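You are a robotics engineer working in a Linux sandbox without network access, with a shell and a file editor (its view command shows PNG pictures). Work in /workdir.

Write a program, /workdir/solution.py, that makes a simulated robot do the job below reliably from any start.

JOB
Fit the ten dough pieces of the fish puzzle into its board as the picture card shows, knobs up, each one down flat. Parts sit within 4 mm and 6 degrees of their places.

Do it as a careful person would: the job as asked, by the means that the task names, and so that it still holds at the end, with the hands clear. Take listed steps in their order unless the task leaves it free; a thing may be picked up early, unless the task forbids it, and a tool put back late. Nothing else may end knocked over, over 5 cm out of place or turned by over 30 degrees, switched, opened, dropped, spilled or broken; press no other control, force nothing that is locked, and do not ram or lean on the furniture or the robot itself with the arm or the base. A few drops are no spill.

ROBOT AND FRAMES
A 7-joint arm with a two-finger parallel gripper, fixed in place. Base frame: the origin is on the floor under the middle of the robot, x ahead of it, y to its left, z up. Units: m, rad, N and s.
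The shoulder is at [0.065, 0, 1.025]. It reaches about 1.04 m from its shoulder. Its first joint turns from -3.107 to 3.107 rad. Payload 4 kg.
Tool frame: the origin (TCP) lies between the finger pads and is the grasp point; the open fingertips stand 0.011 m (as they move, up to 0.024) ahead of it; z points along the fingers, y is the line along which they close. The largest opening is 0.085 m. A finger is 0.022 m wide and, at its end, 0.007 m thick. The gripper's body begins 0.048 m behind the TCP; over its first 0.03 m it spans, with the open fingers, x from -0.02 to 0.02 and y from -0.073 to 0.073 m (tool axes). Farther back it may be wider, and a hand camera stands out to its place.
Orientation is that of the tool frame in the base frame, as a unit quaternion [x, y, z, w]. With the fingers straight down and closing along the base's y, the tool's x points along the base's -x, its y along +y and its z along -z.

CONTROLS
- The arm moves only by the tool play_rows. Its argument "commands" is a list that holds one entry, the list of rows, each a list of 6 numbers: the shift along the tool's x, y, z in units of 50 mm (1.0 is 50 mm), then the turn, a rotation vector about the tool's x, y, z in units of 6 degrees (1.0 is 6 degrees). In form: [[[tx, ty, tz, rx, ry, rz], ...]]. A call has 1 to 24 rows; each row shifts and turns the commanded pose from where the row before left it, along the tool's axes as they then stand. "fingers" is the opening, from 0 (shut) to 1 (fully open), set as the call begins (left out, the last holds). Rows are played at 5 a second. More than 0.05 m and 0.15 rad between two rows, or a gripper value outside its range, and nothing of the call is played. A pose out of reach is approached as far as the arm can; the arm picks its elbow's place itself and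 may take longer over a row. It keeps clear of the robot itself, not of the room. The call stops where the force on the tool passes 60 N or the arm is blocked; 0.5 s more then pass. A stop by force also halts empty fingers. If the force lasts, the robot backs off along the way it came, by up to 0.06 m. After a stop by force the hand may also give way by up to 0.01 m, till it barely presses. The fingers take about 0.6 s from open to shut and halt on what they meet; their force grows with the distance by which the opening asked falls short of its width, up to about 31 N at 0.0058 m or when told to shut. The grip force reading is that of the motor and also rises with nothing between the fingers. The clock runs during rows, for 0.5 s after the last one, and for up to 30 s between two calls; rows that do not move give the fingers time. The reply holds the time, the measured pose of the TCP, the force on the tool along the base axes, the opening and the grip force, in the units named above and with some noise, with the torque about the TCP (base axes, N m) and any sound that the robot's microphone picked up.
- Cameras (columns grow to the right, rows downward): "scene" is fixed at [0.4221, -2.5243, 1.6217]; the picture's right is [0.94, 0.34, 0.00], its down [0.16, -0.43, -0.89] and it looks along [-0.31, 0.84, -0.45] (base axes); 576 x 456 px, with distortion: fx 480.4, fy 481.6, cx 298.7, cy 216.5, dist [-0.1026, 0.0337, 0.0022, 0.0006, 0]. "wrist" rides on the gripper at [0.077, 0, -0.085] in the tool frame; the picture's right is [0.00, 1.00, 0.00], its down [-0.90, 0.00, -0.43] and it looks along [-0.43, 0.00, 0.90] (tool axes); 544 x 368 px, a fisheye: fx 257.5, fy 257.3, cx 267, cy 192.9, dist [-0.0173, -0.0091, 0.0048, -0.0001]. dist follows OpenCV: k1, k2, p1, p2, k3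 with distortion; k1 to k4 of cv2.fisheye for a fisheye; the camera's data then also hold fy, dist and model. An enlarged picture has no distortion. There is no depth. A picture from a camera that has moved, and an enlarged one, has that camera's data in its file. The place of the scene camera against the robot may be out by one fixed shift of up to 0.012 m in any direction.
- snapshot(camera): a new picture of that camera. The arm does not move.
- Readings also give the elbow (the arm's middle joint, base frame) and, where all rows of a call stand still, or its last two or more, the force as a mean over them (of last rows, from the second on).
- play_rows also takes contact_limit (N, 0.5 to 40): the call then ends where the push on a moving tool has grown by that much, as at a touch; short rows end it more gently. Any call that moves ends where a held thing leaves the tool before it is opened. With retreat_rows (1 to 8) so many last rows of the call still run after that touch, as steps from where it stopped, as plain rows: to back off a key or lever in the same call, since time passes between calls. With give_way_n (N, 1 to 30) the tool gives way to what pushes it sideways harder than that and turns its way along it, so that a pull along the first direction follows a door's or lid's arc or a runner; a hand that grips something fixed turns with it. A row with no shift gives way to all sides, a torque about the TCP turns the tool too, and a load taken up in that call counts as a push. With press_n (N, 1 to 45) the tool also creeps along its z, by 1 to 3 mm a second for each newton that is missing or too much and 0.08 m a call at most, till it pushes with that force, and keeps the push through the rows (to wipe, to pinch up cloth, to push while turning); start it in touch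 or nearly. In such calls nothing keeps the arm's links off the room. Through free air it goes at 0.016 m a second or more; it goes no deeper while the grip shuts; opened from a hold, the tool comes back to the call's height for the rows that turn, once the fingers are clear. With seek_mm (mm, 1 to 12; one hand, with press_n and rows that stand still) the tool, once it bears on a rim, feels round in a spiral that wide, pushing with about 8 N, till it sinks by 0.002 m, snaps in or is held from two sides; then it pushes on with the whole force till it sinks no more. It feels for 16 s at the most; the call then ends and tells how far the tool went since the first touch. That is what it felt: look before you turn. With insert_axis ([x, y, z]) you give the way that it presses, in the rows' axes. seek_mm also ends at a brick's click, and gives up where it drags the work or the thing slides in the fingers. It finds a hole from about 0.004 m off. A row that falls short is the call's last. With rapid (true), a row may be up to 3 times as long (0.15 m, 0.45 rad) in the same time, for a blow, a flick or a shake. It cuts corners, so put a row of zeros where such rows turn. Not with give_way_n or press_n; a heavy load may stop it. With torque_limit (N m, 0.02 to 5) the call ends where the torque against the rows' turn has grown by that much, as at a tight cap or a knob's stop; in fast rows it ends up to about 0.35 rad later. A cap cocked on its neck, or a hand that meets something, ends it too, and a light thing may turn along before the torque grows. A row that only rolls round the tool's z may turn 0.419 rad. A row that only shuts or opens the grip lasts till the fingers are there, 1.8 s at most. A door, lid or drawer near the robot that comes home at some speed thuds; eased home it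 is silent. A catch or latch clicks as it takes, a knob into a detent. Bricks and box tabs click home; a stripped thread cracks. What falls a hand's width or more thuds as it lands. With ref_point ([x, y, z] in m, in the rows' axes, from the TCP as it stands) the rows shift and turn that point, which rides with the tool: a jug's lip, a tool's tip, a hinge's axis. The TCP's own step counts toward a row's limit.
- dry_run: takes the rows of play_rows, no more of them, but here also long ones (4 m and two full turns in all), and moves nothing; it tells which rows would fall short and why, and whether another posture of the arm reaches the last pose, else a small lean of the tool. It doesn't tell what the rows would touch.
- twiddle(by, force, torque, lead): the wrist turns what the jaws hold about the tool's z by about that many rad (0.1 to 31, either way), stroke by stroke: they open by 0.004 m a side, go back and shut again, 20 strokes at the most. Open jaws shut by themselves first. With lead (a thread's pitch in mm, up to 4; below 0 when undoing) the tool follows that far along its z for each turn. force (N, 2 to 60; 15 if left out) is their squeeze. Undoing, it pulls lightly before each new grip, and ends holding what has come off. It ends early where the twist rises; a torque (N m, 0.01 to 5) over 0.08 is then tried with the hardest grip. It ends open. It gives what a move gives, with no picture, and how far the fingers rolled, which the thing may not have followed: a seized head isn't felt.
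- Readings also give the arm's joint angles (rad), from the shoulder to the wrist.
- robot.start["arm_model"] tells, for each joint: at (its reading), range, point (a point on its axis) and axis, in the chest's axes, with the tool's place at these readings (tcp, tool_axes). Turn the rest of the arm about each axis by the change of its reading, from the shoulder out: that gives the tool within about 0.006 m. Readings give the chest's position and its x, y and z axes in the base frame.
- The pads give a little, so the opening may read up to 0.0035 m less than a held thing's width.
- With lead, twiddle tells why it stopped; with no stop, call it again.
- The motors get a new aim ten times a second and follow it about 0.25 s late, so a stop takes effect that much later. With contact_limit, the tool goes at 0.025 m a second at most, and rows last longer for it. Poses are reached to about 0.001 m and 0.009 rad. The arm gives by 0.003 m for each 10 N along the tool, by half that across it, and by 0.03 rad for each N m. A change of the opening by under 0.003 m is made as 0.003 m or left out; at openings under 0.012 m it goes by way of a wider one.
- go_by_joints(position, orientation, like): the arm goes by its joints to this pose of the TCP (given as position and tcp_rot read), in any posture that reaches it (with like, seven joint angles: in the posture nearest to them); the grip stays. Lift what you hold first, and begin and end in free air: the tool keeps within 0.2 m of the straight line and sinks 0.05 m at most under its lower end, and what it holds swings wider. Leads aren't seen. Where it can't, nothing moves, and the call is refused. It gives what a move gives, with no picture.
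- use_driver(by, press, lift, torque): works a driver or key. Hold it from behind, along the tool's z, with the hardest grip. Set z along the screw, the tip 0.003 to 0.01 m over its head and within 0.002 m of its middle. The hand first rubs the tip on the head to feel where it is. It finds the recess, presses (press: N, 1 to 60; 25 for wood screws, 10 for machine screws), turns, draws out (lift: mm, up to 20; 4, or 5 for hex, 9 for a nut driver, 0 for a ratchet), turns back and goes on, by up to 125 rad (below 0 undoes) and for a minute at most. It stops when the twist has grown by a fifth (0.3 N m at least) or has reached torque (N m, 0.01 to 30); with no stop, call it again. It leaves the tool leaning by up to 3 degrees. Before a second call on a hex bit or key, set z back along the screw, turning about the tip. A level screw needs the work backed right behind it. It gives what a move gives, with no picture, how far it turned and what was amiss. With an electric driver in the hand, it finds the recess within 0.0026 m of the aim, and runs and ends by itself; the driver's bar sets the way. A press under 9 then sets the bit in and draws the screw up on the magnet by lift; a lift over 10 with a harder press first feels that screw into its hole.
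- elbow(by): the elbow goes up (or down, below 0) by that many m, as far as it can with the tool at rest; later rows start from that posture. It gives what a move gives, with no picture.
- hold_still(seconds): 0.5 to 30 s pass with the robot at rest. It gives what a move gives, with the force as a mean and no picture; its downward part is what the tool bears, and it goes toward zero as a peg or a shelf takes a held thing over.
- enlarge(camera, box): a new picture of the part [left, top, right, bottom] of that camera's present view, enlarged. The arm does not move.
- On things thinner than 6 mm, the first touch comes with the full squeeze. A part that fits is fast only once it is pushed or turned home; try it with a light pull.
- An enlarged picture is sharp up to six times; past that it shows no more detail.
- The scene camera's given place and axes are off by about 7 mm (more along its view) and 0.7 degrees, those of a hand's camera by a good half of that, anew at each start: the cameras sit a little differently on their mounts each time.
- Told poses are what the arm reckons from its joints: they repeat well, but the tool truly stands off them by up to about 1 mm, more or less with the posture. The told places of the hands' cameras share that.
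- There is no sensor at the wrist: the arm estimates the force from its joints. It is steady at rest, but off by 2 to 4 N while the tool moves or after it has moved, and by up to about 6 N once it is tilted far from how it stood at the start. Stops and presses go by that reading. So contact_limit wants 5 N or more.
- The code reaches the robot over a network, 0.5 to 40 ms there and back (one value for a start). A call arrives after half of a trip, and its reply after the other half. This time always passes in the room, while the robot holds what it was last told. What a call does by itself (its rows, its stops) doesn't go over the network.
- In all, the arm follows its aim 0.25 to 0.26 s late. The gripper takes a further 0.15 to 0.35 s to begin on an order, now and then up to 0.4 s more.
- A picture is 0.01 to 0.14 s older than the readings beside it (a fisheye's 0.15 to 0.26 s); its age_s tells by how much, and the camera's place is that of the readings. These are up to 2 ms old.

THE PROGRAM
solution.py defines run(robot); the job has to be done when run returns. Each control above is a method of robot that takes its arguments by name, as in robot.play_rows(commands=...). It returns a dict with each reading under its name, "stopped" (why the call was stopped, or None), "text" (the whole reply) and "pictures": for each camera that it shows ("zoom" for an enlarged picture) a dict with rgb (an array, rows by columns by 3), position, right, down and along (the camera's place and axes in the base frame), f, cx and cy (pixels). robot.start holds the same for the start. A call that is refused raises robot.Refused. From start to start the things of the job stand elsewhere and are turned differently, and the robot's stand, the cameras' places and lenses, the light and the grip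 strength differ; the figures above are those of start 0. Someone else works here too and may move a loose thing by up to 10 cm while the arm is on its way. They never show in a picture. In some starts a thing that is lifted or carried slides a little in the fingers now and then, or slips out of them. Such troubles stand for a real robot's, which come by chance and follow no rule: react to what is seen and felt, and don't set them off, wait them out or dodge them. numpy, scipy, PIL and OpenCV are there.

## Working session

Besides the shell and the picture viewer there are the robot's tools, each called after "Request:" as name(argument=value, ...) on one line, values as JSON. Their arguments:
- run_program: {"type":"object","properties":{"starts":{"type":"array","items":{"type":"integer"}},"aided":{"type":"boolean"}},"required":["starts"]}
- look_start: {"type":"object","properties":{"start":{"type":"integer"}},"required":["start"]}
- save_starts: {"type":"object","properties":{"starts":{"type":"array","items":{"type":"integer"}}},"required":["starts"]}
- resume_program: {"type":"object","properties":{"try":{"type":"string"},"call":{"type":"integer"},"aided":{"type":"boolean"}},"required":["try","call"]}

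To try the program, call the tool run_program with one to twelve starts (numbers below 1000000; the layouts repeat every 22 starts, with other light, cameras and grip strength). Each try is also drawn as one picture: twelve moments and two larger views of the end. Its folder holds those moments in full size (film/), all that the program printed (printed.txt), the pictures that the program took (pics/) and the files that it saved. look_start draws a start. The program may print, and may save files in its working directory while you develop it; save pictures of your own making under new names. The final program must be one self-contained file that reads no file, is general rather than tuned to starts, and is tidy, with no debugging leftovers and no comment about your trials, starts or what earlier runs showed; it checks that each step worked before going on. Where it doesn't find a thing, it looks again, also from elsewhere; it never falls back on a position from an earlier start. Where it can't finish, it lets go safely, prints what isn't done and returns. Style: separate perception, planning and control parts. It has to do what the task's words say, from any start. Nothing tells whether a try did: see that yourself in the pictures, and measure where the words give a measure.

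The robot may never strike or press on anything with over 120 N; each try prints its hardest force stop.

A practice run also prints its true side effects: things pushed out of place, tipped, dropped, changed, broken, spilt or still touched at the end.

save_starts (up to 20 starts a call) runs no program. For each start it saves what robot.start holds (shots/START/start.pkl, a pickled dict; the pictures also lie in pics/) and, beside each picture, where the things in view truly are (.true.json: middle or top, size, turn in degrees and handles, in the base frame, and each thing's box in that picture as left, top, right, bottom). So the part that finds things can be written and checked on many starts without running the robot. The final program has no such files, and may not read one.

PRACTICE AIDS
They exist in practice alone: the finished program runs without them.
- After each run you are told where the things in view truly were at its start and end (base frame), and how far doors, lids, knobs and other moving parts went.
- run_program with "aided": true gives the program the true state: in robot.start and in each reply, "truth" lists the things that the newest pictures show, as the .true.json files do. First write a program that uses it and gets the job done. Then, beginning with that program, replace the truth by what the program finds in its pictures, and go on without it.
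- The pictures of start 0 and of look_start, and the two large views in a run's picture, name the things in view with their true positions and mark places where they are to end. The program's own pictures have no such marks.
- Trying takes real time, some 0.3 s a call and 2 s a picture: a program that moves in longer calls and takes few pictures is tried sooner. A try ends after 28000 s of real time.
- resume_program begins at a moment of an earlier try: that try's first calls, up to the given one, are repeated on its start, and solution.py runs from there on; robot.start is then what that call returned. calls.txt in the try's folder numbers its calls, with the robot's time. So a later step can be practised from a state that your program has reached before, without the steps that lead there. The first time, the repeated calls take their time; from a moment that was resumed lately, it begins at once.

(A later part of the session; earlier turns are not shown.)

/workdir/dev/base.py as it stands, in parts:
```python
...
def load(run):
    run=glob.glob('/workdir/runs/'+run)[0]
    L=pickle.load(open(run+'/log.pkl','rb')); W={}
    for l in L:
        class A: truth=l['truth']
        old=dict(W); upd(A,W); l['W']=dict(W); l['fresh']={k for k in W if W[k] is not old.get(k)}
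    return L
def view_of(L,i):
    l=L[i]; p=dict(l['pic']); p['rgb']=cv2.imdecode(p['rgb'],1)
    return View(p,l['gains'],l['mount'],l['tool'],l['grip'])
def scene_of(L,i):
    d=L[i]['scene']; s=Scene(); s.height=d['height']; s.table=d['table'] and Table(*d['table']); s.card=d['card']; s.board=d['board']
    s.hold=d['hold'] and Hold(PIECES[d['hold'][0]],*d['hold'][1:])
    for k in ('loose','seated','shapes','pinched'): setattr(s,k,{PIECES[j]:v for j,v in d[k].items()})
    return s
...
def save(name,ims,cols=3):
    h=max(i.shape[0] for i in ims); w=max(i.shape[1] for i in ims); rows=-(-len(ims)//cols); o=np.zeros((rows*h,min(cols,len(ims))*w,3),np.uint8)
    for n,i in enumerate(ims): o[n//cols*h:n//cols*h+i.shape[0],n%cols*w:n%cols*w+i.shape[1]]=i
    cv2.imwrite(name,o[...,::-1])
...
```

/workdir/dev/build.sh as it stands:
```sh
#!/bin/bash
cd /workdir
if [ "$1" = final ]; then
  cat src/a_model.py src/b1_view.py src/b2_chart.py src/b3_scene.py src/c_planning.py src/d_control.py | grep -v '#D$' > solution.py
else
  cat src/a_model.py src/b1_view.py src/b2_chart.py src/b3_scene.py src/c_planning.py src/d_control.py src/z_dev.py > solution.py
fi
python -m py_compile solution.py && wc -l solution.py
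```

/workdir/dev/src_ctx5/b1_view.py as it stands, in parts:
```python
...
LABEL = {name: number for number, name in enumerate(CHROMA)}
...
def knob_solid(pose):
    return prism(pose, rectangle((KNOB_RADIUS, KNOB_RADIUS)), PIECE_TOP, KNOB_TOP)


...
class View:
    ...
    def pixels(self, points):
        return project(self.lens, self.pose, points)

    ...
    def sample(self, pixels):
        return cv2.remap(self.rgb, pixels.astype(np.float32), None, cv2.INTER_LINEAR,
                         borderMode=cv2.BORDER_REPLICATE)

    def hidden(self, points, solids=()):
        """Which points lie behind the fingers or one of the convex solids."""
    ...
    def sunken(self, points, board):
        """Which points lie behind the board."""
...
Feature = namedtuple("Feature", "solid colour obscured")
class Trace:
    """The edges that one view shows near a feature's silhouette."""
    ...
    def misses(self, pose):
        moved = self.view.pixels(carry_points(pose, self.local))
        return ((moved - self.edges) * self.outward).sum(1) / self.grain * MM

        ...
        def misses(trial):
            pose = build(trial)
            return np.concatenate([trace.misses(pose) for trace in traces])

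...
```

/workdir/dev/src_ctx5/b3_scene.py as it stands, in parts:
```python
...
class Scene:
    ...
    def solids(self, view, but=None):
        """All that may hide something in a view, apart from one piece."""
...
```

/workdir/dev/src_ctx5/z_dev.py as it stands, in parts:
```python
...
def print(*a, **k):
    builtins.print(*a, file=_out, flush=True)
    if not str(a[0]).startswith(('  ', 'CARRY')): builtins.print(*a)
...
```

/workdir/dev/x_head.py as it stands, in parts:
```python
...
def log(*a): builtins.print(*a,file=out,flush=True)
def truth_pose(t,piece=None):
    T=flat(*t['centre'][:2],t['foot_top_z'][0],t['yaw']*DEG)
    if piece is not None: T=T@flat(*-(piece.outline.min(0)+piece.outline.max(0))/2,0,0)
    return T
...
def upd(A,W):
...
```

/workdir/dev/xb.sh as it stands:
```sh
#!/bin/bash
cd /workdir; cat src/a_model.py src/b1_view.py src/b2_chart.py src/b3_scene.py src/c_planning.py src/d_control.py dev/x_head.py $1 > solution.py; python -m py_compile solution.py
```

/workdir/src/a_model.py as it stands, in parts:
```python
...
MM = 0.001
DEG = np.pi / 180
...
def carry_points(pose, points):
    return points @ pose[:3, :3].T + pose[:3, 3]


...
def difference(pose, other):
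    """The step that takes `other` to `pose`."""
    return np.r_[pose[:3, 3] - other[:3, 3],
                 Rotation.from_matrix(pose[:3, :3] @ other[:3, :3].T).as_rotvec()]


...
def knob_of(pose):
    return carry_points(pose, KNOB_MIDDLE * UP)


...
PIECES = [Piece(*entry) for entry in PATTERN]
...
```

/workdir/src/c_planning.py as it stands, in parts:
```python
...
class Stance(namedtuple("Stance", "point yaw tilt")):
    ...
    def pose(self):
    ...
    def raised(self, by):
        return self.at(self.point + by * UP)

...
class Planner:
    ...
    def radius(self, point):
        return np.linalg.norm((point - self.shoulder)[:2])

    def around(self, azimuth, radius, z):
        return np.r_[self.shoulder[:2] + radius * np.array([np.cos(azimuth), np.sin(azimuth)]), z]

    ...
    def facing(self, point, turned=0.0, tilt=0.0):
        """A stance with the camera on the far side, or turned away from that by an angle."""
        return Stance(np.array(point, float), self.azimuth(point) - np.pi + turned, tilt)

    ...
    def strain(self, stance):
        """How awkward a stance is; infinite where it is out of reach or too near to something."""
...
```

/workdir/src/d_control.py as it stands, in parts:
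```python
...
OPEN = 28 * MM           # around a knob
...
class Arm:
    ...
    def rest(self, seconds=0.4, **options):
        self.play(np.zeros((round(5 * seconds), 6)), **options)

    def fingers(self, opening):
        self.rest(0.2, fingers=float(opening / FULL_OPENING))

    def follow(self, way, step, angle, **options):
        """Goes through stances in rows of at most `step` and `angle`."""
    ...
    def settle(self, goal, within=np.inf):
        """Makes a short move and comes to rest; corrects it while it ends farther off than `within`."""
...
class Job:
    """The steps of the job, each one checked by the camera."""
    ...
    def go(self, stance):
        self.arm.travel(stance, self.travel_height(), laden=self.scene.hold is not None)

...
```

View /tmp/v.png

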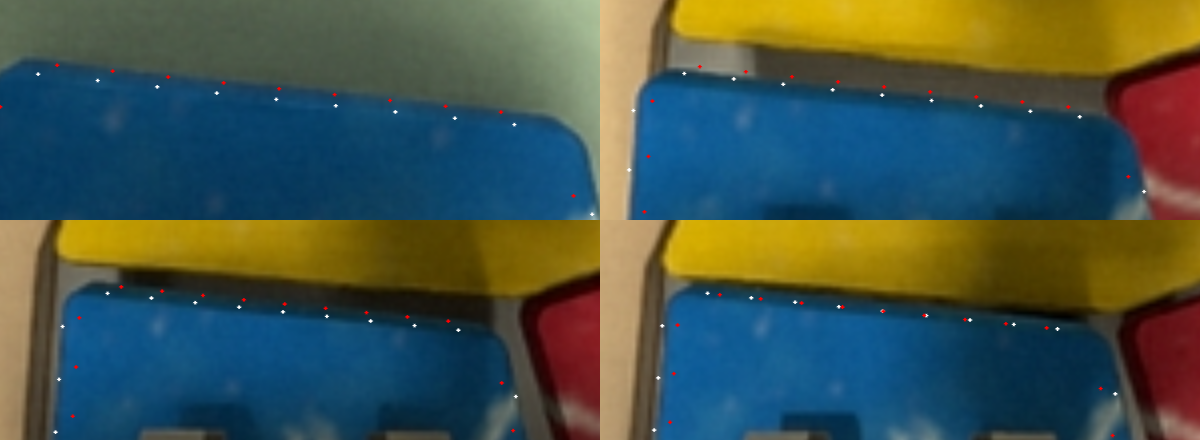

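```bash
cd /workdir && cat > dev/t14.py <<'E'
exec(open('dev/base.py').read())
R=[]
for d in sorted(glob.glob('runs/037*')+glob.glob('runs/034_start[12]')):
    L=load(d.split('/')[-1])
    for i,l in enumerate(L):
        if l['tag'] not in('align','seat') or not l['scene']['hold'] or L[i-1]['tag'] not in ('align',) or l['pic'].get('model')=='fisheye': continue
        S=scene_of(L,i); v=view_of(L,i); p=S.hold.piece; pose=v.tool@S.hold.pose; P=pose@S.hold.shape
        sol=S.solids(v,but=p)+[knob_solid(pose)]
        t=Trace(v,Feature(p.rim,p.colour,lambda v,q:v.hidden(q,sol)|v.sunken(q,S.board)),P,2*MM)
        if len(t.edges)<10: continue
        m=t.misses(P)/MM
        up=t.local.copy(); low=up[:,2]<5*MM; up[:,2]=12*MM
        w=((v.pixels(carry_points(P,t.local))-v.pixels(carry_points(P,up)))*t.outward).sum(1)/t.grain
        outer=np.linalg.norm(v.sample((t.edges+t.outward*t.grain[:,None]*1.3)[None])[0],axis=1)
        inner=np.linalg.norm(v.sample((v.pixels(carry_points(P,up))-t.outward*t.grain[:,None]*1.3)[None])[0],axis=1)
        R.append(np.c_[m,w,outer,inner,np.full(len(m),LABEL[p.colour])])
R=np.concatenate(R); np.save('/tmp/R.npy',R)
for wl,wh in ((-1,.01),(.01,.4),(.4,.8),(.8,1.3),(1.3,2),(2,9)):
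    s='w %.1f-%.1f: '%(wl,wh)
    for ol,oh in ((0,35),(35,55),(55,80),(80,120),(120,999)):
        a=R[(R[:,1]>wl)&(R[:,1]<=wh)&(R[:,2]>=ol)&(R[:,2]<oh),0]
        s+=' | %4d %5.2f %5.2f'%(len(a),np.median(a),np.percentile(a,85)) if len(a) else ' |'+' '*17
    print(s)
E
python dev/t14.py; grep -h -B1 "   slid" runs/037*/out.txt runs/034_start[12]/out.txt | grep -v '^--' | paste - - | awk '{$1="";print}' | cut -c1-170 | sed 's/  */ /g'
```

```text
w -1.0-0.0:  |  424  0.08  0.68 |  548  0.02  0.61 |  884 -0.23  0.45 | 1083 -0.09  0.53 | 2044 -0.08  0.44
w 0.0-0.4:  |  104 -0.54  0.25 |  123  0.12  0.57 |   89  0.24  0.52 |   43  0.12  0.50 |   65 -0.43  0.35
w 0.4-0.8:  |  108  0.23  0.48 |   77  1.01  1.56 |  156  0.04  1.36 |  148 -0.14  0.93 |  320  0.01  0.46
w 0.8-1.3:  |  102  0.11  0.26 |  159 -0.01  0.39 |  195  0.19  0.54 |  258  0.25  0.62 |  375  0.01  0.58
w 1.3-2.0:  |  148  0.12  0.41 |  273 -0.07  0.32 |  399  0.02  0.27 |  472  0.10  0.68 |  754 -0.17  0.18
w 2.0-9.0:  |  128  0.11  0.34 |  378 -0.03  0.37 |  585 -0.06  0.30 |  577 -0.05  0.37 |  403 -0.53  0.33
 [-0.18 -0.23 0. -0. 0. -0.35 -1.68] 0.50 53+0 slid [-0.5 0.09 -3.47 -0.77 4.78 -0.67 -0.75] 0.97 104+0
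 [ 0.08 0. 0. -0. -0. 0.76 -0.75] 0.76 78+0 slid [-0.63 0.16 -0.23 -0.26 -2.54 2.06 -0.63] 0.83 86+0
 [ 0.14 -0.86 0. -0. -0. 0.26 -0.38] 0.91 69+0 slid [-0.32 -0.09 1.45 -2.43 -0.09 0.51 -0.19] 0.93 71+0
 [-0.06 -0.05 -0. -0. 0. 0.01 -0.05] 0.42 26+0 slid [ 0.39 -0.11 -0.72 -3.12 0.86 2.34 -0.01] 0.93 53+0
 [ 0.51 0.01 0. 0. -0. -0.53 -2.11] 0.47 57+0 slid [ 2.54 -0.03 0.68 1.53 2.27 2.6 0.32] 1.00 118+0
 [ 0.37 0.14 0. 0. -0. -0.32 0.94] 0.73 66+0 slid [-1.6 -0.08 1.67 -1.1 -4.15 -2.72 0.68] 0.91 85+0
 [-0.2 0.26 -0. 0. 0. -0.79 0.57] 0.61 57+0 slid [-0.93 -0.05 0.68 -0.84 -2.73 -3.52 0.08] 0.91 84+0
 [ 0.94 0.38 0. 0. -0. 0.9 0.86] 0.64 59+0 slid [-0.43 0.03 0.22 0.25 -5.12 -0.04 0.21] 0.89 80+0
 [-0.05 -0.1 -0. -0. 0. 0.08 -0.4 ] 0.26 12+0 slid [ 1.63 0.07 2.05 2.04 13.93 -0.89 -0.78] 0.92 67+0
 [ 0.13 0.65 0. 0. -0. -0.84 -0.22] 0.80 74+0 slid [-0.88 0.01 1.27 1.36 -1.39 -1.66 -0.19] 0.89 83+0
 [ 0.22 0.28 0. 0. -0. -0.12 0.87] 0.52 48+0 slid [-1.11 -0.06 1.28 -0.34 -4.25 -2.18 0.59] 0.87 81+0
 [-0.03 -0.1 0. -0. 0. 0.04 0.08] 0.54 41+0 slid [-0.69 0.01 -2.68 -0.65 -4.25 0.08 -1.81] 0.83 63+0
 [-0.03 -0.05 -0. -0. 0. -0. -0.15] 0.46 35+0 slid [ 0.5 0. 3.25 -0.01 3.93 0.03 2.17] 0.88 68+0
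 [ 0.05 0.06 0. 0. -0. -0.11 0.15] 0.54 41+0 slid [-0.51 0.03 -2.84 -0.15 -4.1 -0.38 -1.95] 0.84 64+0
 [-0.01 -0.08 -0. -0. 0. 0.12 -0.08] 0.50 38+0 slid [ 0.63 -0.01 3.04 -0.31 4.13 -0.16 2.07] 0.70 54+0
 [ 0.05 0.1 0. 0. -0. -0.08 0.1 ] 0.51 39+0 slid [-0.53 0.04 -2.97 0.19 -4.32 0.16 -2.02] 0.87 66+0
 [-0.07 -0.02 -0. -0. 0. 0.02 0.09] 0.38 29+0 slid [-1.52 0.08 2.61 1.01 -1.54 0.07 -0.06] 0.85 66+0
 [-0.03 -0.07 -0. -0. 0. 0.15 -0.79] 0.62 61+0 slid [ 2.23 0.05 -0.95 1.36 2.94 0.49 0.22] 0.82 80+0
 [ 0.09 -0.07 0. -0. -0. 0.52 0.04] 0.62 60+0 slid [ 0.41 0.01 -0.27 -0.06 0.4 0.93 -0.02] 0.66 63+0
 [-0.21 0.11 -0. -0. 0. 0.4 -1.51] 0.42 24+0 slid [ 1.45 0.02 0.07 3.59 6.45 -1.17 0.2 ] 0.64 58+0
 [-0.08 -0.1 -0. -0. 0. 0.33 0.61] 0.73 66+0 slid [-0.37 -0.89 0.99 -0.59 4.29 -2.36 -0.82] 0.97 88+0
 [ 0.26 0.13 0. 0. -0. 0.34 0.65] 0.63 44+0 slid [ 1.43 0.03 -1.22 0.46 0.09 -0.16 -0.03] 0.63 54+0
 [ 0.1 -0.09 -0. -0. 0. 0.13 -0.55] 0.67 60 slid [1.35 0.11 0.22 0.09 3.15 0.8 0.99] 0.81 72
 [-0.04 -0.04 0. -0. -0. 0.09 0.36] 0.79 70 slid [-0.66 0.04 0.43 -0.47 -1.03 0.16 0.79] 0.81 72
 [ 0.13 0.03 0. 0. -0. 0.1 0.3 ] 0.69 53 slid [-0.58 -0.01 -0.01 0.11 -1.89 0.16 -0.09] 0.69 53
 [-0.02 0.12 0. 0. 0. -0.06 -0.82] 0.14 12 slid [-1.17 0. -4.66 0.65 2.93 -6.56 -1.22] 0.92 85
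 [ 0.03 0.15 0. 0. -0. -0.06 -0.66] 0.66 60 slid [ 1.07 -0.04 0.04 0.59 3.27 0.02 0.24] 0.76 68
 [-0.11 0.08 -0. 0. 0. -0.17 0.07] 0.75 67 slid [-0. -0.04 -0.09 0.33 0.32 -0.34 0.26] 0.74 66
 [ 0.02 0.03 0. 0. -0. 0.03 -0.05] 0.69 36 slid [-2.03 -0. 1.48 1.02 -2.14 1.04 -0.33] 0.83 44
 [ 0.17 -0.15 0. -0. -0. 0.29 -0.25] 0.46 41 slid [ 1.94 -0.09 -1.12 -0.78 2.31 -0.81 0.49] 0.73 65
 [ 0.01 -0.04 -0. 0. 0. -0. 0. ] 0.76 68 slid [ 0.04 -0.07 0.26 0.01 0.43 0.02 0.2 ] 0.75 67
 [ 0.45 0.32 0. 0. -0. 0.72 1.16] 0.89 102 slid [ 1.81 0.04 -1.35 0.74 2.44 1.13 0.7 ] 1.00 115
 [0. 0. 0. 0. 0. 0. 0.] 0.00 0 slid [0. 0. 0. 0. 0. 0. 0.] 0.00 0
 [ 0.11 -0.7 0. -0. 0. 0.99 -0.26] 0.81 83 slid [ 0.76 -0.03 -0.85 -1.47 0.48 1.49 -0.11] 0.92 109
```

```bash
cd /workdir && cat > dev/e22.py <<'E'
import time
def run(robot):
    J=Job(robot); A=J.arm; pl=J.planner; W={}; rng=np.random.default_rng(int(abs(robot.start['position'][0])*1e4))
    def truth():
        class T: truth=robot.enlarge(camera='wrist',box=[200,100,340,300])['truth']
        upd(T,W)
    A.fingers(OPEN); J.go(pl.facing(pl.around(45*DEG,0.45,1.1),0,0.2))
    class T: truth=robot.snapshot(camera='wrist')['truth']
    upd(T,W)
    for i in range(10):
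        if i not in W or not 0.36<pl.radius(W[i][:3,3])<0.76: continue
        J.go(pl.facing(knob_of(W[i]),0,12*DEG).raised(0.03)); truth()
        for turned,op in zip((0,50,-50,90,25,-25),rng.permutation([17,17,40,40,70,70])):
            a=pl.facing(knob_of(W[i]),turned*DEG,8*DEG)
            if not np.isfinite(pl.strain(a)): continue
            A.follow([a.raised(0.02)],0.03,7*DEG); A.fingers(op*MM); A.settle(a); t=A.readings['t']; ev=0
            try:
                A.fingers(11.05*MM); r=A.readings; A.rest(2.4)
            except Setback: ev=1; r=A.readings
            log(i,op,ev,round(r['t']-t,1),r['grip_width'],r['grip_force'],A.readings['grip_width'],A.readings['grip_force'])
            for _ in range(3):
                try: A.fingers(OPEN); A.follow([a.raised(0.02)],0.01,7*DEG); break
                except Setback: pass
            if ev: break
E
dev/xb.sh dev/e22.py
```

```text
(no output)
```

Request:
run_program(starts=[0,5,6,7], aided=true)

```text
start 0: the program ran to its end; ended at 407 s after 287 calls; force stops 0; side effects: none; picture: runs/038_start0/film.png
truly, at the start (base frame, m): puzzle board middle [0.47, 0.436, 0.738], turned -43.0 degrees; puzzle piece middle [0.701, 0.204, 0.747], turned -49.0 degrees; puzzle piece middle [0.408, 0.248, 0.747], turned -160.0 degrees; puzzle piece middle [0.459, 0.137, 0.747], turned 34.0 degrees; puzzle piece middle [0.308, 0.74, 0.747], turned 21.0 degrees; puzzle piece middle [0.532, 0.074, 0.747], turned -75.0 degrees; puzzle piece middle [0.222, 0.676, 0.747], turned 166.0 degrees; puzzle piece middle [0.56, 0.203, 0.747], turned 51.0 degrees; puzzle piece middle [0.212, 0.435, 0.747], turned 80.0 degrees; puzzle piece middle [0.629, 0.29, 0.747], turned -131.0 degrees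; puzzle piece middle [0.089, 0.548, 0.747], turned 162.0 degrees
truly, at the end (base frame, m): puzzle board middle [0.47, 0.436, 0.738], turned -43.0 degrees; puzzle piece middle [0.408, 0.248, 0.747], turned -159.0 degrees; puzzle piece middle [0.459, 0.137, 0.747], turned 34.0 degrees; puzzle piece middle [0.308, 0.74, 0.747], turned 21.0 degrees; puzzle piece middle [0.533, 0.074, 0.747], turned -74.0 degrees; puzzle piece middle [0.222, 0.677, 0.747], turned 165.0 degrees; puzzle piece middle [0.561, 0.201, 0.747], turned 50.0 degrees; puzzle piece middle [0.211, 0.436, 0.747], turned 79.0 degrees; puzzle piece middle [0.629, 0.289, 0.747], turned -131.0 degrees; puzzle piece middle [0.089, 0.548, 0.747], turned 162.0 degrees
truly, parts that move: top drawer slides from 0 (shut) to 475 (open) mm: 0 at the start, 0 to 0 on the way, 0 at the end; mini oven door turns from 0 (shut) to 88 (open) degrees: -0 at the start, -0 to -0 on the way, -0 at the end; second drawer slides from 0 (shut) to 475 (open) mm: 0 at the start, 0 to 0 on the way, 0 at the end

start 5: the program ran to its end; ended at 534 s after 361 calls; force stops 0; side effects: none; picture: runs/038_start5/film.png
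truly, at the start (base frame, m): puzzle board middle [0.409, 0.431, 0.738], turned -39.0 degrees; puzzle piece middle [0.687, 0.291, 0.747], turned 32.0 degrees; puzzle piece middle [0.256, 0.311, 0.747], turned -154.0 degrees; puzzle piece middle [0.618, 0.132, 0.747], turned 147.0 degrees; puzzle piece middle [0.221, 0.674, 0.747], turned 41.0 degrees; puzzle piece middle [0.466, 0.073, 0.747], turned -111.0 degrees; puzzle piece middle [0.233, 0.548, 0.747], turned -53.0 degrees; puzzle piece middle [0.522, 0.187, 0.747], turned -25.0 degrees; puzzle piece middle [0.164, 0.42, 0.747], turned -148.0 degrees; puzzle piece middle [0.34, 0.227, 0.747], turned -60.0 degrees; puzzle piece middle [0.035, 0.512, 0.747], turned -44.0 degrees
truly, at the end (base frame, m): puzzle board middle [0.409, 0.431, 0.738], turned -39.0 degrees; puzzle piece middle [0.688, 0.29, 0.747], turned 33.0 degrees; puzzle piece middle [0.256, 0.31, 0.747], turned -154.0 degrees; puzzle piece middle [0.618, 0.131, 0.747], turned 148.0 degrees; puzzle piece middle [0.222, 0.674, 0.747], turned 42.0 degrees; puzzle piece middle [0.465, 0.073, 0.747], turned -111.0 degrees; puzzle piece middle [0.234, 0.547, 0.747], turned -54.0 degrees; puzzle piece middle [0.521, 0.187, 0.747], turned -25.0 degrees; puzzle piece middle [0.166, 0.418, 0.747], turned -147.0 degrees; puzzle piece middle [0.34, 0.227, 0.747], turned -60.0 degrees; puzzle piece middle [0.035, 0.511, 0.747], turned -44.0 degrees
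truly, parts that move: top drawer slides from 0 (shut) to 475 (open) mm: 0 at the start, 0 to 0 on the way, 0 at the end; mini oven door turns from 0 (shut) to 88 (open) degrees: -0 at the start, -0 to -0 on the way, -0 at the end

start 6: the program ran to its end; ended at 360 s after 252 calls; force stops 0; side effects: none; picture: runs/038_start6/film.png
truly, at the start (base frame, m): puzzle board middle [0.491, 0.424, 0.738], turned -43.0 degrees; puzzle piece middle [0.616, 0.219, 0.747], turned 117.0 degrees; puzzle piece middle [0.325, 0.316, 0.747], turned -142.0 degrees; puzzle piece middle [0.576, 0.034, 0.747], turned 97.0 degrees; puzzle piece middle [0.391, 0.656, 0.747], turned 138.0 degrees; puzzle piece middle [0.431, 0.216, 0.747], turned 147.0 degrees; puzzle piece middle [0.276, 0.626, 0.747], turned 180.0 degrees; puzzle piece middle [0.472, 0.132, 0.747], turned 71.0 degrees; puzzle piece middle [0.247, 0.258, 0.747], turned 17.0 degrees; puzzle piece middle [0.659, 0.125, 0.747], turned 124.0 degrees; puzzle piece middle [0.212, 0.434, 0.747], turned -30.0 degrees
truly, at the end (base frame, m): puzzle board middle [0.491, 0.424, 0.738], turned -43.0 degrees; puzzle piece middle [0.615, 0.22, 0.747], turned 119.0 degrees; puzzle piece middle [0.325, 0.316, 0.747], turned -140.0 degrees; puzzle piece middle [0.576, 0.033, 0.747], turned 97.0 degrees; puzzle piece middle [0.392, 0.656, 0.747], turned 140.0 degrees; puzzle piece middle [0.431, 0.215, 0.747], turned 147.0 degrees; puzzle piece middle [0.276, 0.625, 0.747], turned 180.0 degrees; puzzle piece middle [0.473, 0.129, 0.747], turned 72.0 degrees; puzzle piece middle [0.247, 0.258, 0.747], turned 17.0 degrees; puzzle piece middle [0.659, 0.124, 0.747], turned 128.0 degrees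; puzzle piece middle [0.213, 0.433, 0.747], turned -30.0 degrees
truly, parts that move: mini oven door turns from 0 (shut) to 88 (open) degrees: -0 at the start, -0 to -0 on the way, -0 at the end

start 7: the program ran to its end; ended at 481 s after 334 calls; force stops 0; side effects: none; picture: runs/038_start7/film.png
truly, at the start (base frame, m): puzzle board middle [0.517, 0.386, 0.738], turned -45.0 degrees; puzzle piece middle [0.773, 0.268, 0.747], turned 106.0 degrees; puzzle piece middle [0.407, 0.206, 0.747], turned -114.0 degrees; puzzle piece middle [0.558, 0.067, 0.747], turned 64.0 degrees; puzzle piece middle [0.466, 0.628, 0.747], turned 42.0 degrees; puzzle piece middle [0.663, 0.134, 0.747], turned 6.0 degrees; puzzle piece middle [0.288, 0.542, 0.747], turned -48.0 degrees; puzzle piece middle [0.237, 0.459, 0.747], turned 35.0 degrees; puzzle piece middle [0.477, 0.102, 0.747], turned 34.0 degrees; puzzle piece middle [0.347, 0.646, 0.747], turned -86.0 degrees
truly, at the end (base frame, m): puzzle board middle [0.517, 0.386, 0.738], turned -45.0 degrees; puzzle piece middle [0.773, 0.269, 0.747], turned 106.0 degrees; puzzle piece middle [0.407, 0.206, 0.747], turned -114.0 degrees; puzzle piece middle [0.558, 0.067, 0.747], turned 63.0 degrees; puzzle piece middle [0.465, 0.629, 0.747], turned 42.0 degrees; puzzle piece middle [0.663, 0.135, 0.747], turned 5.0 degrees; puzzle piece middle [0.288, 0.542, 0.747], turned -48.0 degrees; puzzle piece middle [0.235, 0.459, 0.747], turned 34.0 degrees; puzzle piece middle [0.478, 0.102, 0.747], turned 34.0 degrees; puzzle piece middle [0.346, 0.646, 0.747], turned -86.0 degrees; picture card middle [0.744, 0.537, 0.858], turned -44.0 degrees
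truly, parts that move: top drawer slides from 0 (shut) to 475 (open) mm: 0 at the start, 0 to 0 on the way, 0 at the end; mini oven door turns from 0 (shut) to 88 (open) degrees: -0 at the start, -0 to -0 on the way, -0 at the end; second drawer slides from 0 (shut) to 475 (open) mm: 0 at the start, 0 to 0 on the way, 0 at the end
```

```bash
cd /workdir && python - <<'E'
import numpy as np,glob
for d in sorted(glob.glob('runs/038*')):
    a=np.loadtxt(d+'/out.txt'); print(d[5:],[(op,int(a[a[:,1]==op,2].sum()),int((a[:,1]==op).sum())) for op in (17,40,70)])
    for op in (17,40,70):
        b=a[a[:,1]==op]; print('  ',op,' '.join(('*' if r[2] else '')+'%.1f/%.1f/%.1f'%(r[3],r[4]*1e3,r[5]) for r in b)[:260])
E
```

```text
038_start0 [(17, 3, 8), (40, 1, 9), (70, 4, 13)]
   17 1.1/12.9/6.9 1.3/12.3/6.1 1.1/12.3/6.0 0.9/12.9/5.3 0.9/12.9/6.8 *2.4/16.1/2.4 *2.3/11.9/2.0 *1.8/20.6/0.0
   40 *3.4/11.5/1.2 1.3/12.3/5.5 1.5/12.3/5.8 1.1/12.3/7.0 1.7/11.9/5.2 1.8/11.9/3.7 1.9/11.9/5.2 1.1/12.9/5.8 1.3/11.9/6.6
   70 2.0/11.9/2.9 1.5/12.3/5.3 *3.1/20.6/0.0 1.3/12.3/6.8 *3.0/12.3/3.3 1.5/12.9/6.4 1.3/12.3/6.6 1.7/12.3/4.2 1.7/12.9/7.0 1.3/12.9/7.0 *3.2/11.2/0.1 1.5/12.3/5.1 *2.9/19.6/2.3
038_start5 [(17, 1, 13), (40, 0, 13), (70, 3, 13)]
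   17 *4.2/11.5/0.1 1.1/12.8/4.6 1.1/12.8/4.5 1.1/12.8/4.2 1.1/12.8/4.4 1.1/12.8/4.9 1.0/12.8/4.4 1.1/13.1/3.8 0.9/13.1/3.6 1.1/13.1/4.9 0.9/12.8/4.2 1.1/12.8/3.9 0.9/12.8/4.5
   40 1.1/12.8/4.3 1.1/12.8/5.1 1.5/12.8/4.5 1.3/12.8/3.8 1.3/13.1/4.7 1.1/13.1/4.2 1.1/12.8/4.0 1.3/13.1/5.1 1.2/13.1/4.7 1.1/12.8/4.3 1.4/12.8/4.3 1.1/12.8/3.9 1.1/12.8/4.4
   70 1.5/12.8/4.4 1.3/12.8/4.3 1.5/12.5/4.1 1.5/12.8/5.5 1.5/13.1/3.9 1.3/12.8/5.2 1.4/13.1/5.1 1.5/12.8/4.5 *3.5/12.5/3.8 1.3/13.1/3.4 *3.3/12.5/3.5 1.5/12.8/3.6 *4.3/12.5/1.6
038_start6 [(17, 5, 9), (40, 0, 8), (70, 3, 9)]
   17 *2.3/11.5/0.8 0.9/12.7/5.4 1.4/12.4/4.6 *2.8/13.2/2.0 *2.3/12.7/3.9 *2.0/12.4/2.8 1.1/12.4/5.4 *2.6/11.2/0.9 1.1/12.7/6.7
   40 1.8/12.0/5.6 1.3/12.7/5.4 1.3/12.4/6.0 1.3/12.4/4.9 1.4/12.4/5.6 1.8/12.0/5.1 1.6/12.0/5.0 1.3/12.4/5.0
   70 *3.0/12.7/3.9 *4.1/20.4/0.1 1.3/12.7/5.2 2.0/12.0/5.8 1.7/12.4/5.9 1.7/12.4/5.2 1.6/12.4/4.8 1.5/12.0/5.8 *2.4/13.7/6.4
038_start7 [(17, 3, 12), (40, 1, 10), (70, 1, 13)]
   17 0.9/12.9/4.4 0.9/12.9/6.6 1.2/12.2/4.9 1.1/12.9/5.8 0.9/12.2/6.8 1.0/12.9/6.0 1.1/12.2/5.8 1.1/12.2/5.1 *2.6/12.9/14.1 *3.4/19.0/0.1 *2.6/11.2/1.6 1.1/12.2/5.0
   40 1.4/12.2/5.6 1.3/12.2/5.8 1.1/12.9/5.2 1.3/12.9/6.7 1.1/12.2/6.7 1.1/12.2/6.8 1.3/12.2/5.5 *3.6/12.2/2.6 1.3/12.2/5.4 1.3/12.2/5.2
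   70 1.7/12.2/6.7 1.5/12.2/4.5 1.3/11.9/4.0 1.5/12.9/5.2 1.4/12.9/5.6 1.7/12.9/6.4 1.9/12.9/5.8 1.6/12.2/4.0 1.5/12.9/5.0 1.3/12.2/5.1 1.3/12.2/6.0 1.5/12.9/5.2 *3.7/11.6/0.0
```

```bash
cd /workdir && sed -i 's/rng.permutation(\[17,17,40,40,70,70\])/rng.permutation([28,34,40,46,52,28,34,40,46,52])/; s/zip((0,50,-50,90,25,-25)/zip((0,50,-50,90,25,-25,70,-70)/' dev/e22.py && dev/xb.sh dev/e22.py
```

```text
(no output)
```

Request:
run_program(starts=[0,6,7,2], aided=true)

```text
start 0: the program ran to its end; ended at 406 s after 292 calls; force stops 0; side effects: none; picture: runs/039_start0/film.png
truly, at the start (base frame, m): puzzle board middle [0.47, 0.436, 0.738], turned -43.0 degrees; puzzle piece middle [0.701, 0.204, 0.747], turned -49.0 degrees; puzzle piece middle [0.408, 0.248, 0.747], turned -160.0 degrees; puzzle piece middle [0.459, 0.137, 0.747], turned 34.0 degrees; puzzle piece middle [0.308, 0.74, 0.747], turned 21.0 degrees; puzzle piece middle [0.532, 0.074, 0.747], turned -75.0 degrees; puzzle piece middle [0.222, 0.676, 0.747], turned 166.0 degrees; puzzle piece middle [0.56, 0.203, 0.747], turned 51.0 degrees; puzzle piece middle [0.212, 0.435, 0.747], turned 80.0 degrees; puzzle piece middle [0.629, 0.29, 0.747], turned -131.0 degrees; puzzle piece middle [0.089, 0.548, 0.747], turned 162.0 degrees
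truly, at the end (base frame, m): puzzle board middle [0.47, 0.436, 0.738], turned -43.0 degrees; puzzle piece middle [0.408, 0.247, 0.747], turned -161.0 degrees; puzzle piece middle [0.459, 0.137, 0.747], turned 35.0 degrees; puzzle piece middle [0.308, 0.74, 0.747], turned 21.0 degrees; puzzle piece middle [0.532, 0.074, 0.747], turned -76.0 degrees; puzzle piece middle [0.237, 0.722, 0.747], turned 166.0 degrees; puzzle piece middle [0.561, 0.201, 0.747], turned 50.0 degrees; puzzle piece middle [0.21, 0.435, 0.747], turned 81.0 degrees; puzzle piece middle [0.63, 0.289, 0.747], turned -130.0 degrees; puzzle piece middle [0.09, 0.548, 0.747], turned 162.0 degrees
truly, parts that move: top drawer slides from 0 (shut) to 475 (open) mm: 0 at the start, 0 to 0 on the way, 0 at the end; mini oven door turns from 0 (shut) to 88 (open) degrees: -0 at the start, -0 to -0 on the way, -0 at the end; second drawer slides from 0 (shut) to 475 (open) mm: 0 at the start, 0 to 0 on the way, 0 at the end

start 6: the program ran to its end; ended at 443 s after 312 calls; force stops 0; side effects: none; picture: runs/039_start6/film.png
truly, at the start (base frame, m): puzzle board middle [0.491, 0.424, 0.738], turned -43.0 degrees; puzzle piece middle [0.616, 0.219, 0.747], turned 117.0 degrees; puzzle piece middle [0.325, 0.316, 0.747], turned -142.0 degrees; puzzle piece middle [0.576, 0.034, 0.747], turned 97.0 degrees; puzzle piece middle [0.391, 0.656, 0.747], turned 138.0 degrees; puzzle piece middle [0.431, 0.216, 0.747], turned 147.0 degrees; puzzle piece middle [0.276, 0.626, 0.747], turned 180.0 degrees; puzzle piece middle [0.472, 0.132, 0.747], turned 71.0 degrees; puzzle piece middle [0.247, 0.258, 0.747], turned 17.0 degrees; puzzle piece middle [0.659, 0.125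, 0.747], turned 124.0 degrees; puzzle piece middle [0.212, 0.434, 0.747], turned -30.0 degrees
truly, at the end (base frame, m): puzzle board middle [0.491, 0.424, 0.738], turned -43.0 degrees; puzzle piece middle [0.616, 0.219, 0.747], turned 119.0 degrees; puzzle piece middle [0.325, 0.315, 0.747], turned -140.0 degrees; puzzle piece middle [0.575, 0.034, 0.747], turned 97.0 degrees; puzzle piece middle [0.391, 0.655, 0.747], turned 139.0 degrees; puzzle piece middle [0.432, 0.216, 0.747], turned 147.0 degrees; puzzle piece middle [0.276, 0.626, 0.747], turned -180.0 degrees; puzzle piece middle [0.474, 0.13, 0.747], turned 72.0 degrees; puzzle piece middle [0.247, 0.258, 0.747], turned 17.0 degrees; puzzle piece middle [0.659, 0.125, 0.747], turned 126.0 degrees; puzzle piece middle [0.213, 0.434, 0.747], turned -30.0 degrees

start 7: the program ran to its end; ended at 511 s after 358 calls; force stops 0; side effects: none; picture: runs/039_start7/film.png
truly, at the start (base frame, m): puzzle board middle [0.517, 0.386, 0.738], turned -45.0 degrees; puzzle piece middle [0.773, 0.268, 0.747], turned 106.0 degrees; puzzle piece middle [0.407, 0.206, 0.747], turned -114.0 degrees; puzzle piece middle [0.558, 0.067, 0.747], turned 64.0 degrees; puzzle piece middle [0.466, 0.628, 0.747], turned 42.0 degrees; puzzle piece middle [0.663, 0.134, 0.747], turned 6.0 degrees; puzzle piece middle [0.288, 0.542, 0.747], turned -48.0 degrees; puzzle piece middle [0.237, 0.459, 0.747], turned 35.0 degrees; puzzle piece middle [0.477, 0.102, 0.747], turned 34.0 degrees; puzzle piece middle [0.347, 0.646, 0.747], turned -86.0 degrees
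truly, at the end (base frame, m): puzzle board middle [0.517, 0.386, 0.738], turned -45.0 degrees; puzzle piece middle [0.773, 0.269, 0.747], turned 106.0 degrees; puzzle piece middle [0.407, 0.207, 0.747], turned -115.0 degrees; puzzle piece middle [0.559, 0.067, 0.747], turned 63.0 degrees; puzzle piece middle [0.466, 0.629, 0.747], turned 42.0 degrees; puzzle piece middle [0.663, 0.134, 0.747], turned 6.0 degrees; puzzle piece middle [0.288, 0.543, 0.747], turned -50.0 degrees; puzzle piece middle [0.779, 0.128, 0.747], turned 138.0 degrees; puzzle piece middle [0.236, 0.46, 0.747], turned 35.0 degrees; puzzle piece middle [0.478, 0.103, 0.747], turned 35.0 degrees; puzzle piece middle [0.346, 0.645, 0.747], turned -87.0 degrees; picture card middle [0.744, 0.537, 0.858], turned -44.0 degrees
truly, parts that move: top drawer slides from 0 (shut) to 475 (open) mm: 0 at the start, 0 to 0 on the way, 0 at the end; mini oven door turns from 0 (shut) to 88 (open) degrees: -0 at the start, -0 to -0 on the way, -0 at the end; second drawer slides from 0 (shut) to 475 (open) mm: 0 at the start, 0 to 0 on the way, 0 at the end

start 2: the program ran to its end; ended at 816 s after 532 calls; force stops 0; side effects: none; picture: runs/039_start2/film.png
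truly, at the start (base frame, m): puzzle board middle [0.529, 0.396, 0.738], turned -45.0 degrees; puzzle piece middle [0.875, 0.388, 0.747], turned 4.0 degrees; puzzle piece middle [0.35, 0.307, 0.747], turned 23.0 degrees; puzzle piece middle [0.617, 0.046, 0.747], turned 63.0 degrees; puzzle piece middle [0.315, 0.521, 0.747], turned -139.0 degrees; puzzle piece middle [0.654, 0.213, 0.747], turned 73.0 degrees; puzzle piece middle [0.319, 0.658, 0.747], turned -100.0 degrees; puzzle piece middle [0.495, 0.159, 0.747], turned 127.0 degrees; puzzle piece middle [0.258, 0.431, 0.747], turned 109.0 degrees; puzzle piece middle [0.788, 0.274, 0.747], turned -100.0 degrees; puzzle piece middle [0.152, 0.495, 0.747], turned -107.0 degrees
truly, at the end (base frame, m): puzzle board middle [0.529, 0.396, 0.738], turned -45.0 degrees; puzzle piece middle [0.35, 0.308, 0.747], turned 24.0 degrees; puzzle piece middle [0.617, 0.046, 0.747], turned 63.0 degrees; puzzle piece middle [0.315, 0.522, 0.747], turned -139.0 degrees; puzzle piece middle [0.655, 0.213, 0.747], turned 73.0 degrees; puzzle piece middle [0.319, 0.659, 0.747], turned -100.0 degrees; puzzle piece middle [0.497, 0.16, 0.747], turned 125.0 degrees; puzzle piece middle [0.256, 0.431, 0.747], turned 110.0 degrees; puzzle piece middle [0.788, 0.274, 0.747], turned -100.0 degrees; puzzle piece middle [0.152, 0.495, 0.747], turned -106.0 degrees
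```

```bash
cd /workdir && python - <<'E'
import numpy as np,glob
T=[]
for d in sorted(glob.glob('runs/039*')):
    a=np.loadtxt(d+'/out.txt'); T.append(a); print(d[5:],[(int(op),int(a[a[:,1]==op,2].sum()),int((a[:,1]==op).sum())) for op in np.unique(a[:,1])])
a=np.concatenate(T); print([(int(op),int(a[a[:,1]==op,2].sum()),int((a[:,1]==op).sum()),round(float(np.median(a[a[:,1]==op,7])),1)) for op in np.unique(a[:,1])])
E
```

```text
039_start0 [(28, 0, 3), (34, 2, 8), (40, 1, 6), (46, 1, 7), (52, 4, 7)]
039_start2 [(28, 0, 13), (34, 0, 13), (40, 0, 11), (46, 1, 12), (52, 0, 12)]
039_start6 [(28, 1, 5), (34, 1, 6), (40, 2, 8), (46, 1, 6), (52, 2, 8)]
039_start7 [(28, 1, 6), (34, 1, 8), (40, 1, 5), (46, 2, 11), (52, 2, 8)]
[(28, 2, 27, 4.1), (34, 4, 35, 4.1), (40, 4, 30, 4.2), (46, 5, 36, 4.0), (52, 8, 35, 3.4)]
```

```bash
cd /workdir && grep -A14 STOP runs/037_start3/out.txt | cut -c1-170; cat > dev/fin.py <<'E'
exec(open('dev/base.py').read())
for d in sorted(glob.glob('runs/'+sys.argv[1])):
    L=load(d.split('/')[-1]); T=[l['truth'] for l in L if l['truth'] and sum(t['name']=='puzzle piece' for t in l['truth'])==10 and l['tag']=='check_board']
    if not T: print(d,'no final view'); continue
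    T=T[-1]; B=truth_pose([t for t in T if t['name']=='puzzle board'][0]); P=[t for t in T if t['name']=='puzzle piece']; o=[]
    for p,t in zip(PIECES,P):
        q=np.linalg.inv(B)@truth_pose(t,p); e=difference(q,p.place); o.append([np.hypot(*e[:2])*1e3,abs(e[5])/DEG,e[2]*1e3,t.get('tilt',0)])
    o=np.array(o); print(d[5:],'off',np.round(o[:,0],1),'deg',o[:,1].max().round(1),'z',o[:,2].min().round(1),o[:,2].max().round(1),'tilt',o[:,3].max())
E
python dev/fin.py '037*'; dev/build.sh
```

```text
   STOP 0.012 2.9 [-1.3, 0.0, -0.5] [0.4747, 0.3833, 0.8485]
The yellow head: the arm stopped in row 23: the held thing left the tool; the commanded pose is now the measured one.
   travel 1 [ 0.8 -0.2  0.9  0.   0.   0.3] sag 0.070 [-0.449, 0.899, -0.96, 1.728, 0.503, 0.668, 0.813]
  pic 75 lay_down call 397 t 424.8
   held [-0.18 -0.23  0.   -0.    0.   -0.35 -1.68] 0.50 53+0
   slid [-0.5   0.09 -3.47 -0.77  4.78 -0.67 -0.75] 0.97 104+0
   travel 2 [-0.2 -0.  -0.2  0.1  0.2 -0.1] sag 0.002 [0.175, 0.656, 0.07, 1.744, -0.377, 0.723, 1.574]
  pic 76 inspect call 408 t 435.1
   confirm yellow head [-0.19  0.56 -0.    0.   -0.   -0.57 -0.15] 0.99 169+0 [ 0.05 -0.05 -0.4   0.15  0.14 -0.01 -0.32] 0.99 169+40
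CARRY yellow head 1.7 16 False t 435.1
   travel 2 [ 0.4 -0.6 -0.3 -0.2 -0.4  0.2] sag 0.002 [0.161, 0.73, -0.056, 1.67, -0.358, 0.714, 1.642]
  pic 77 pick call 414 t 440.0
   loose [ 0.36 -0.31 -0.   -0.   -0.    0.34 -0.  ] 0.97 111+0
   settle [-0.36  0.27  0.  ]
   pinch 11.05 0.0131 4.9
037_start3 off [1.7 1.6 2.1 1.  0.1 1.1 0.8 2.3 0.8 2.6] deg 1.0 z 0.2 0.2 tilt 0.0
037_start4 off [1.  0.6 1.  0.3 0.5 0.6 1.5 1.4 1.1 1. ] deg 1.0 z 0.2 0.2 tilt 0.0
037_start5 off [1.4 1.7 1.2 1.  1.3 0.9 1.1 2.5 1.6 1.6] deg 1.0 z 0.2 0.2 tilt 0.0
037_start6 off [0.8 1.  2.6 1.9 1.3 1.7 2.8 0.7 1.5 0.4] deg 1.0 z 0.2 0.2 tilt 0.0
1768 solution.py
```

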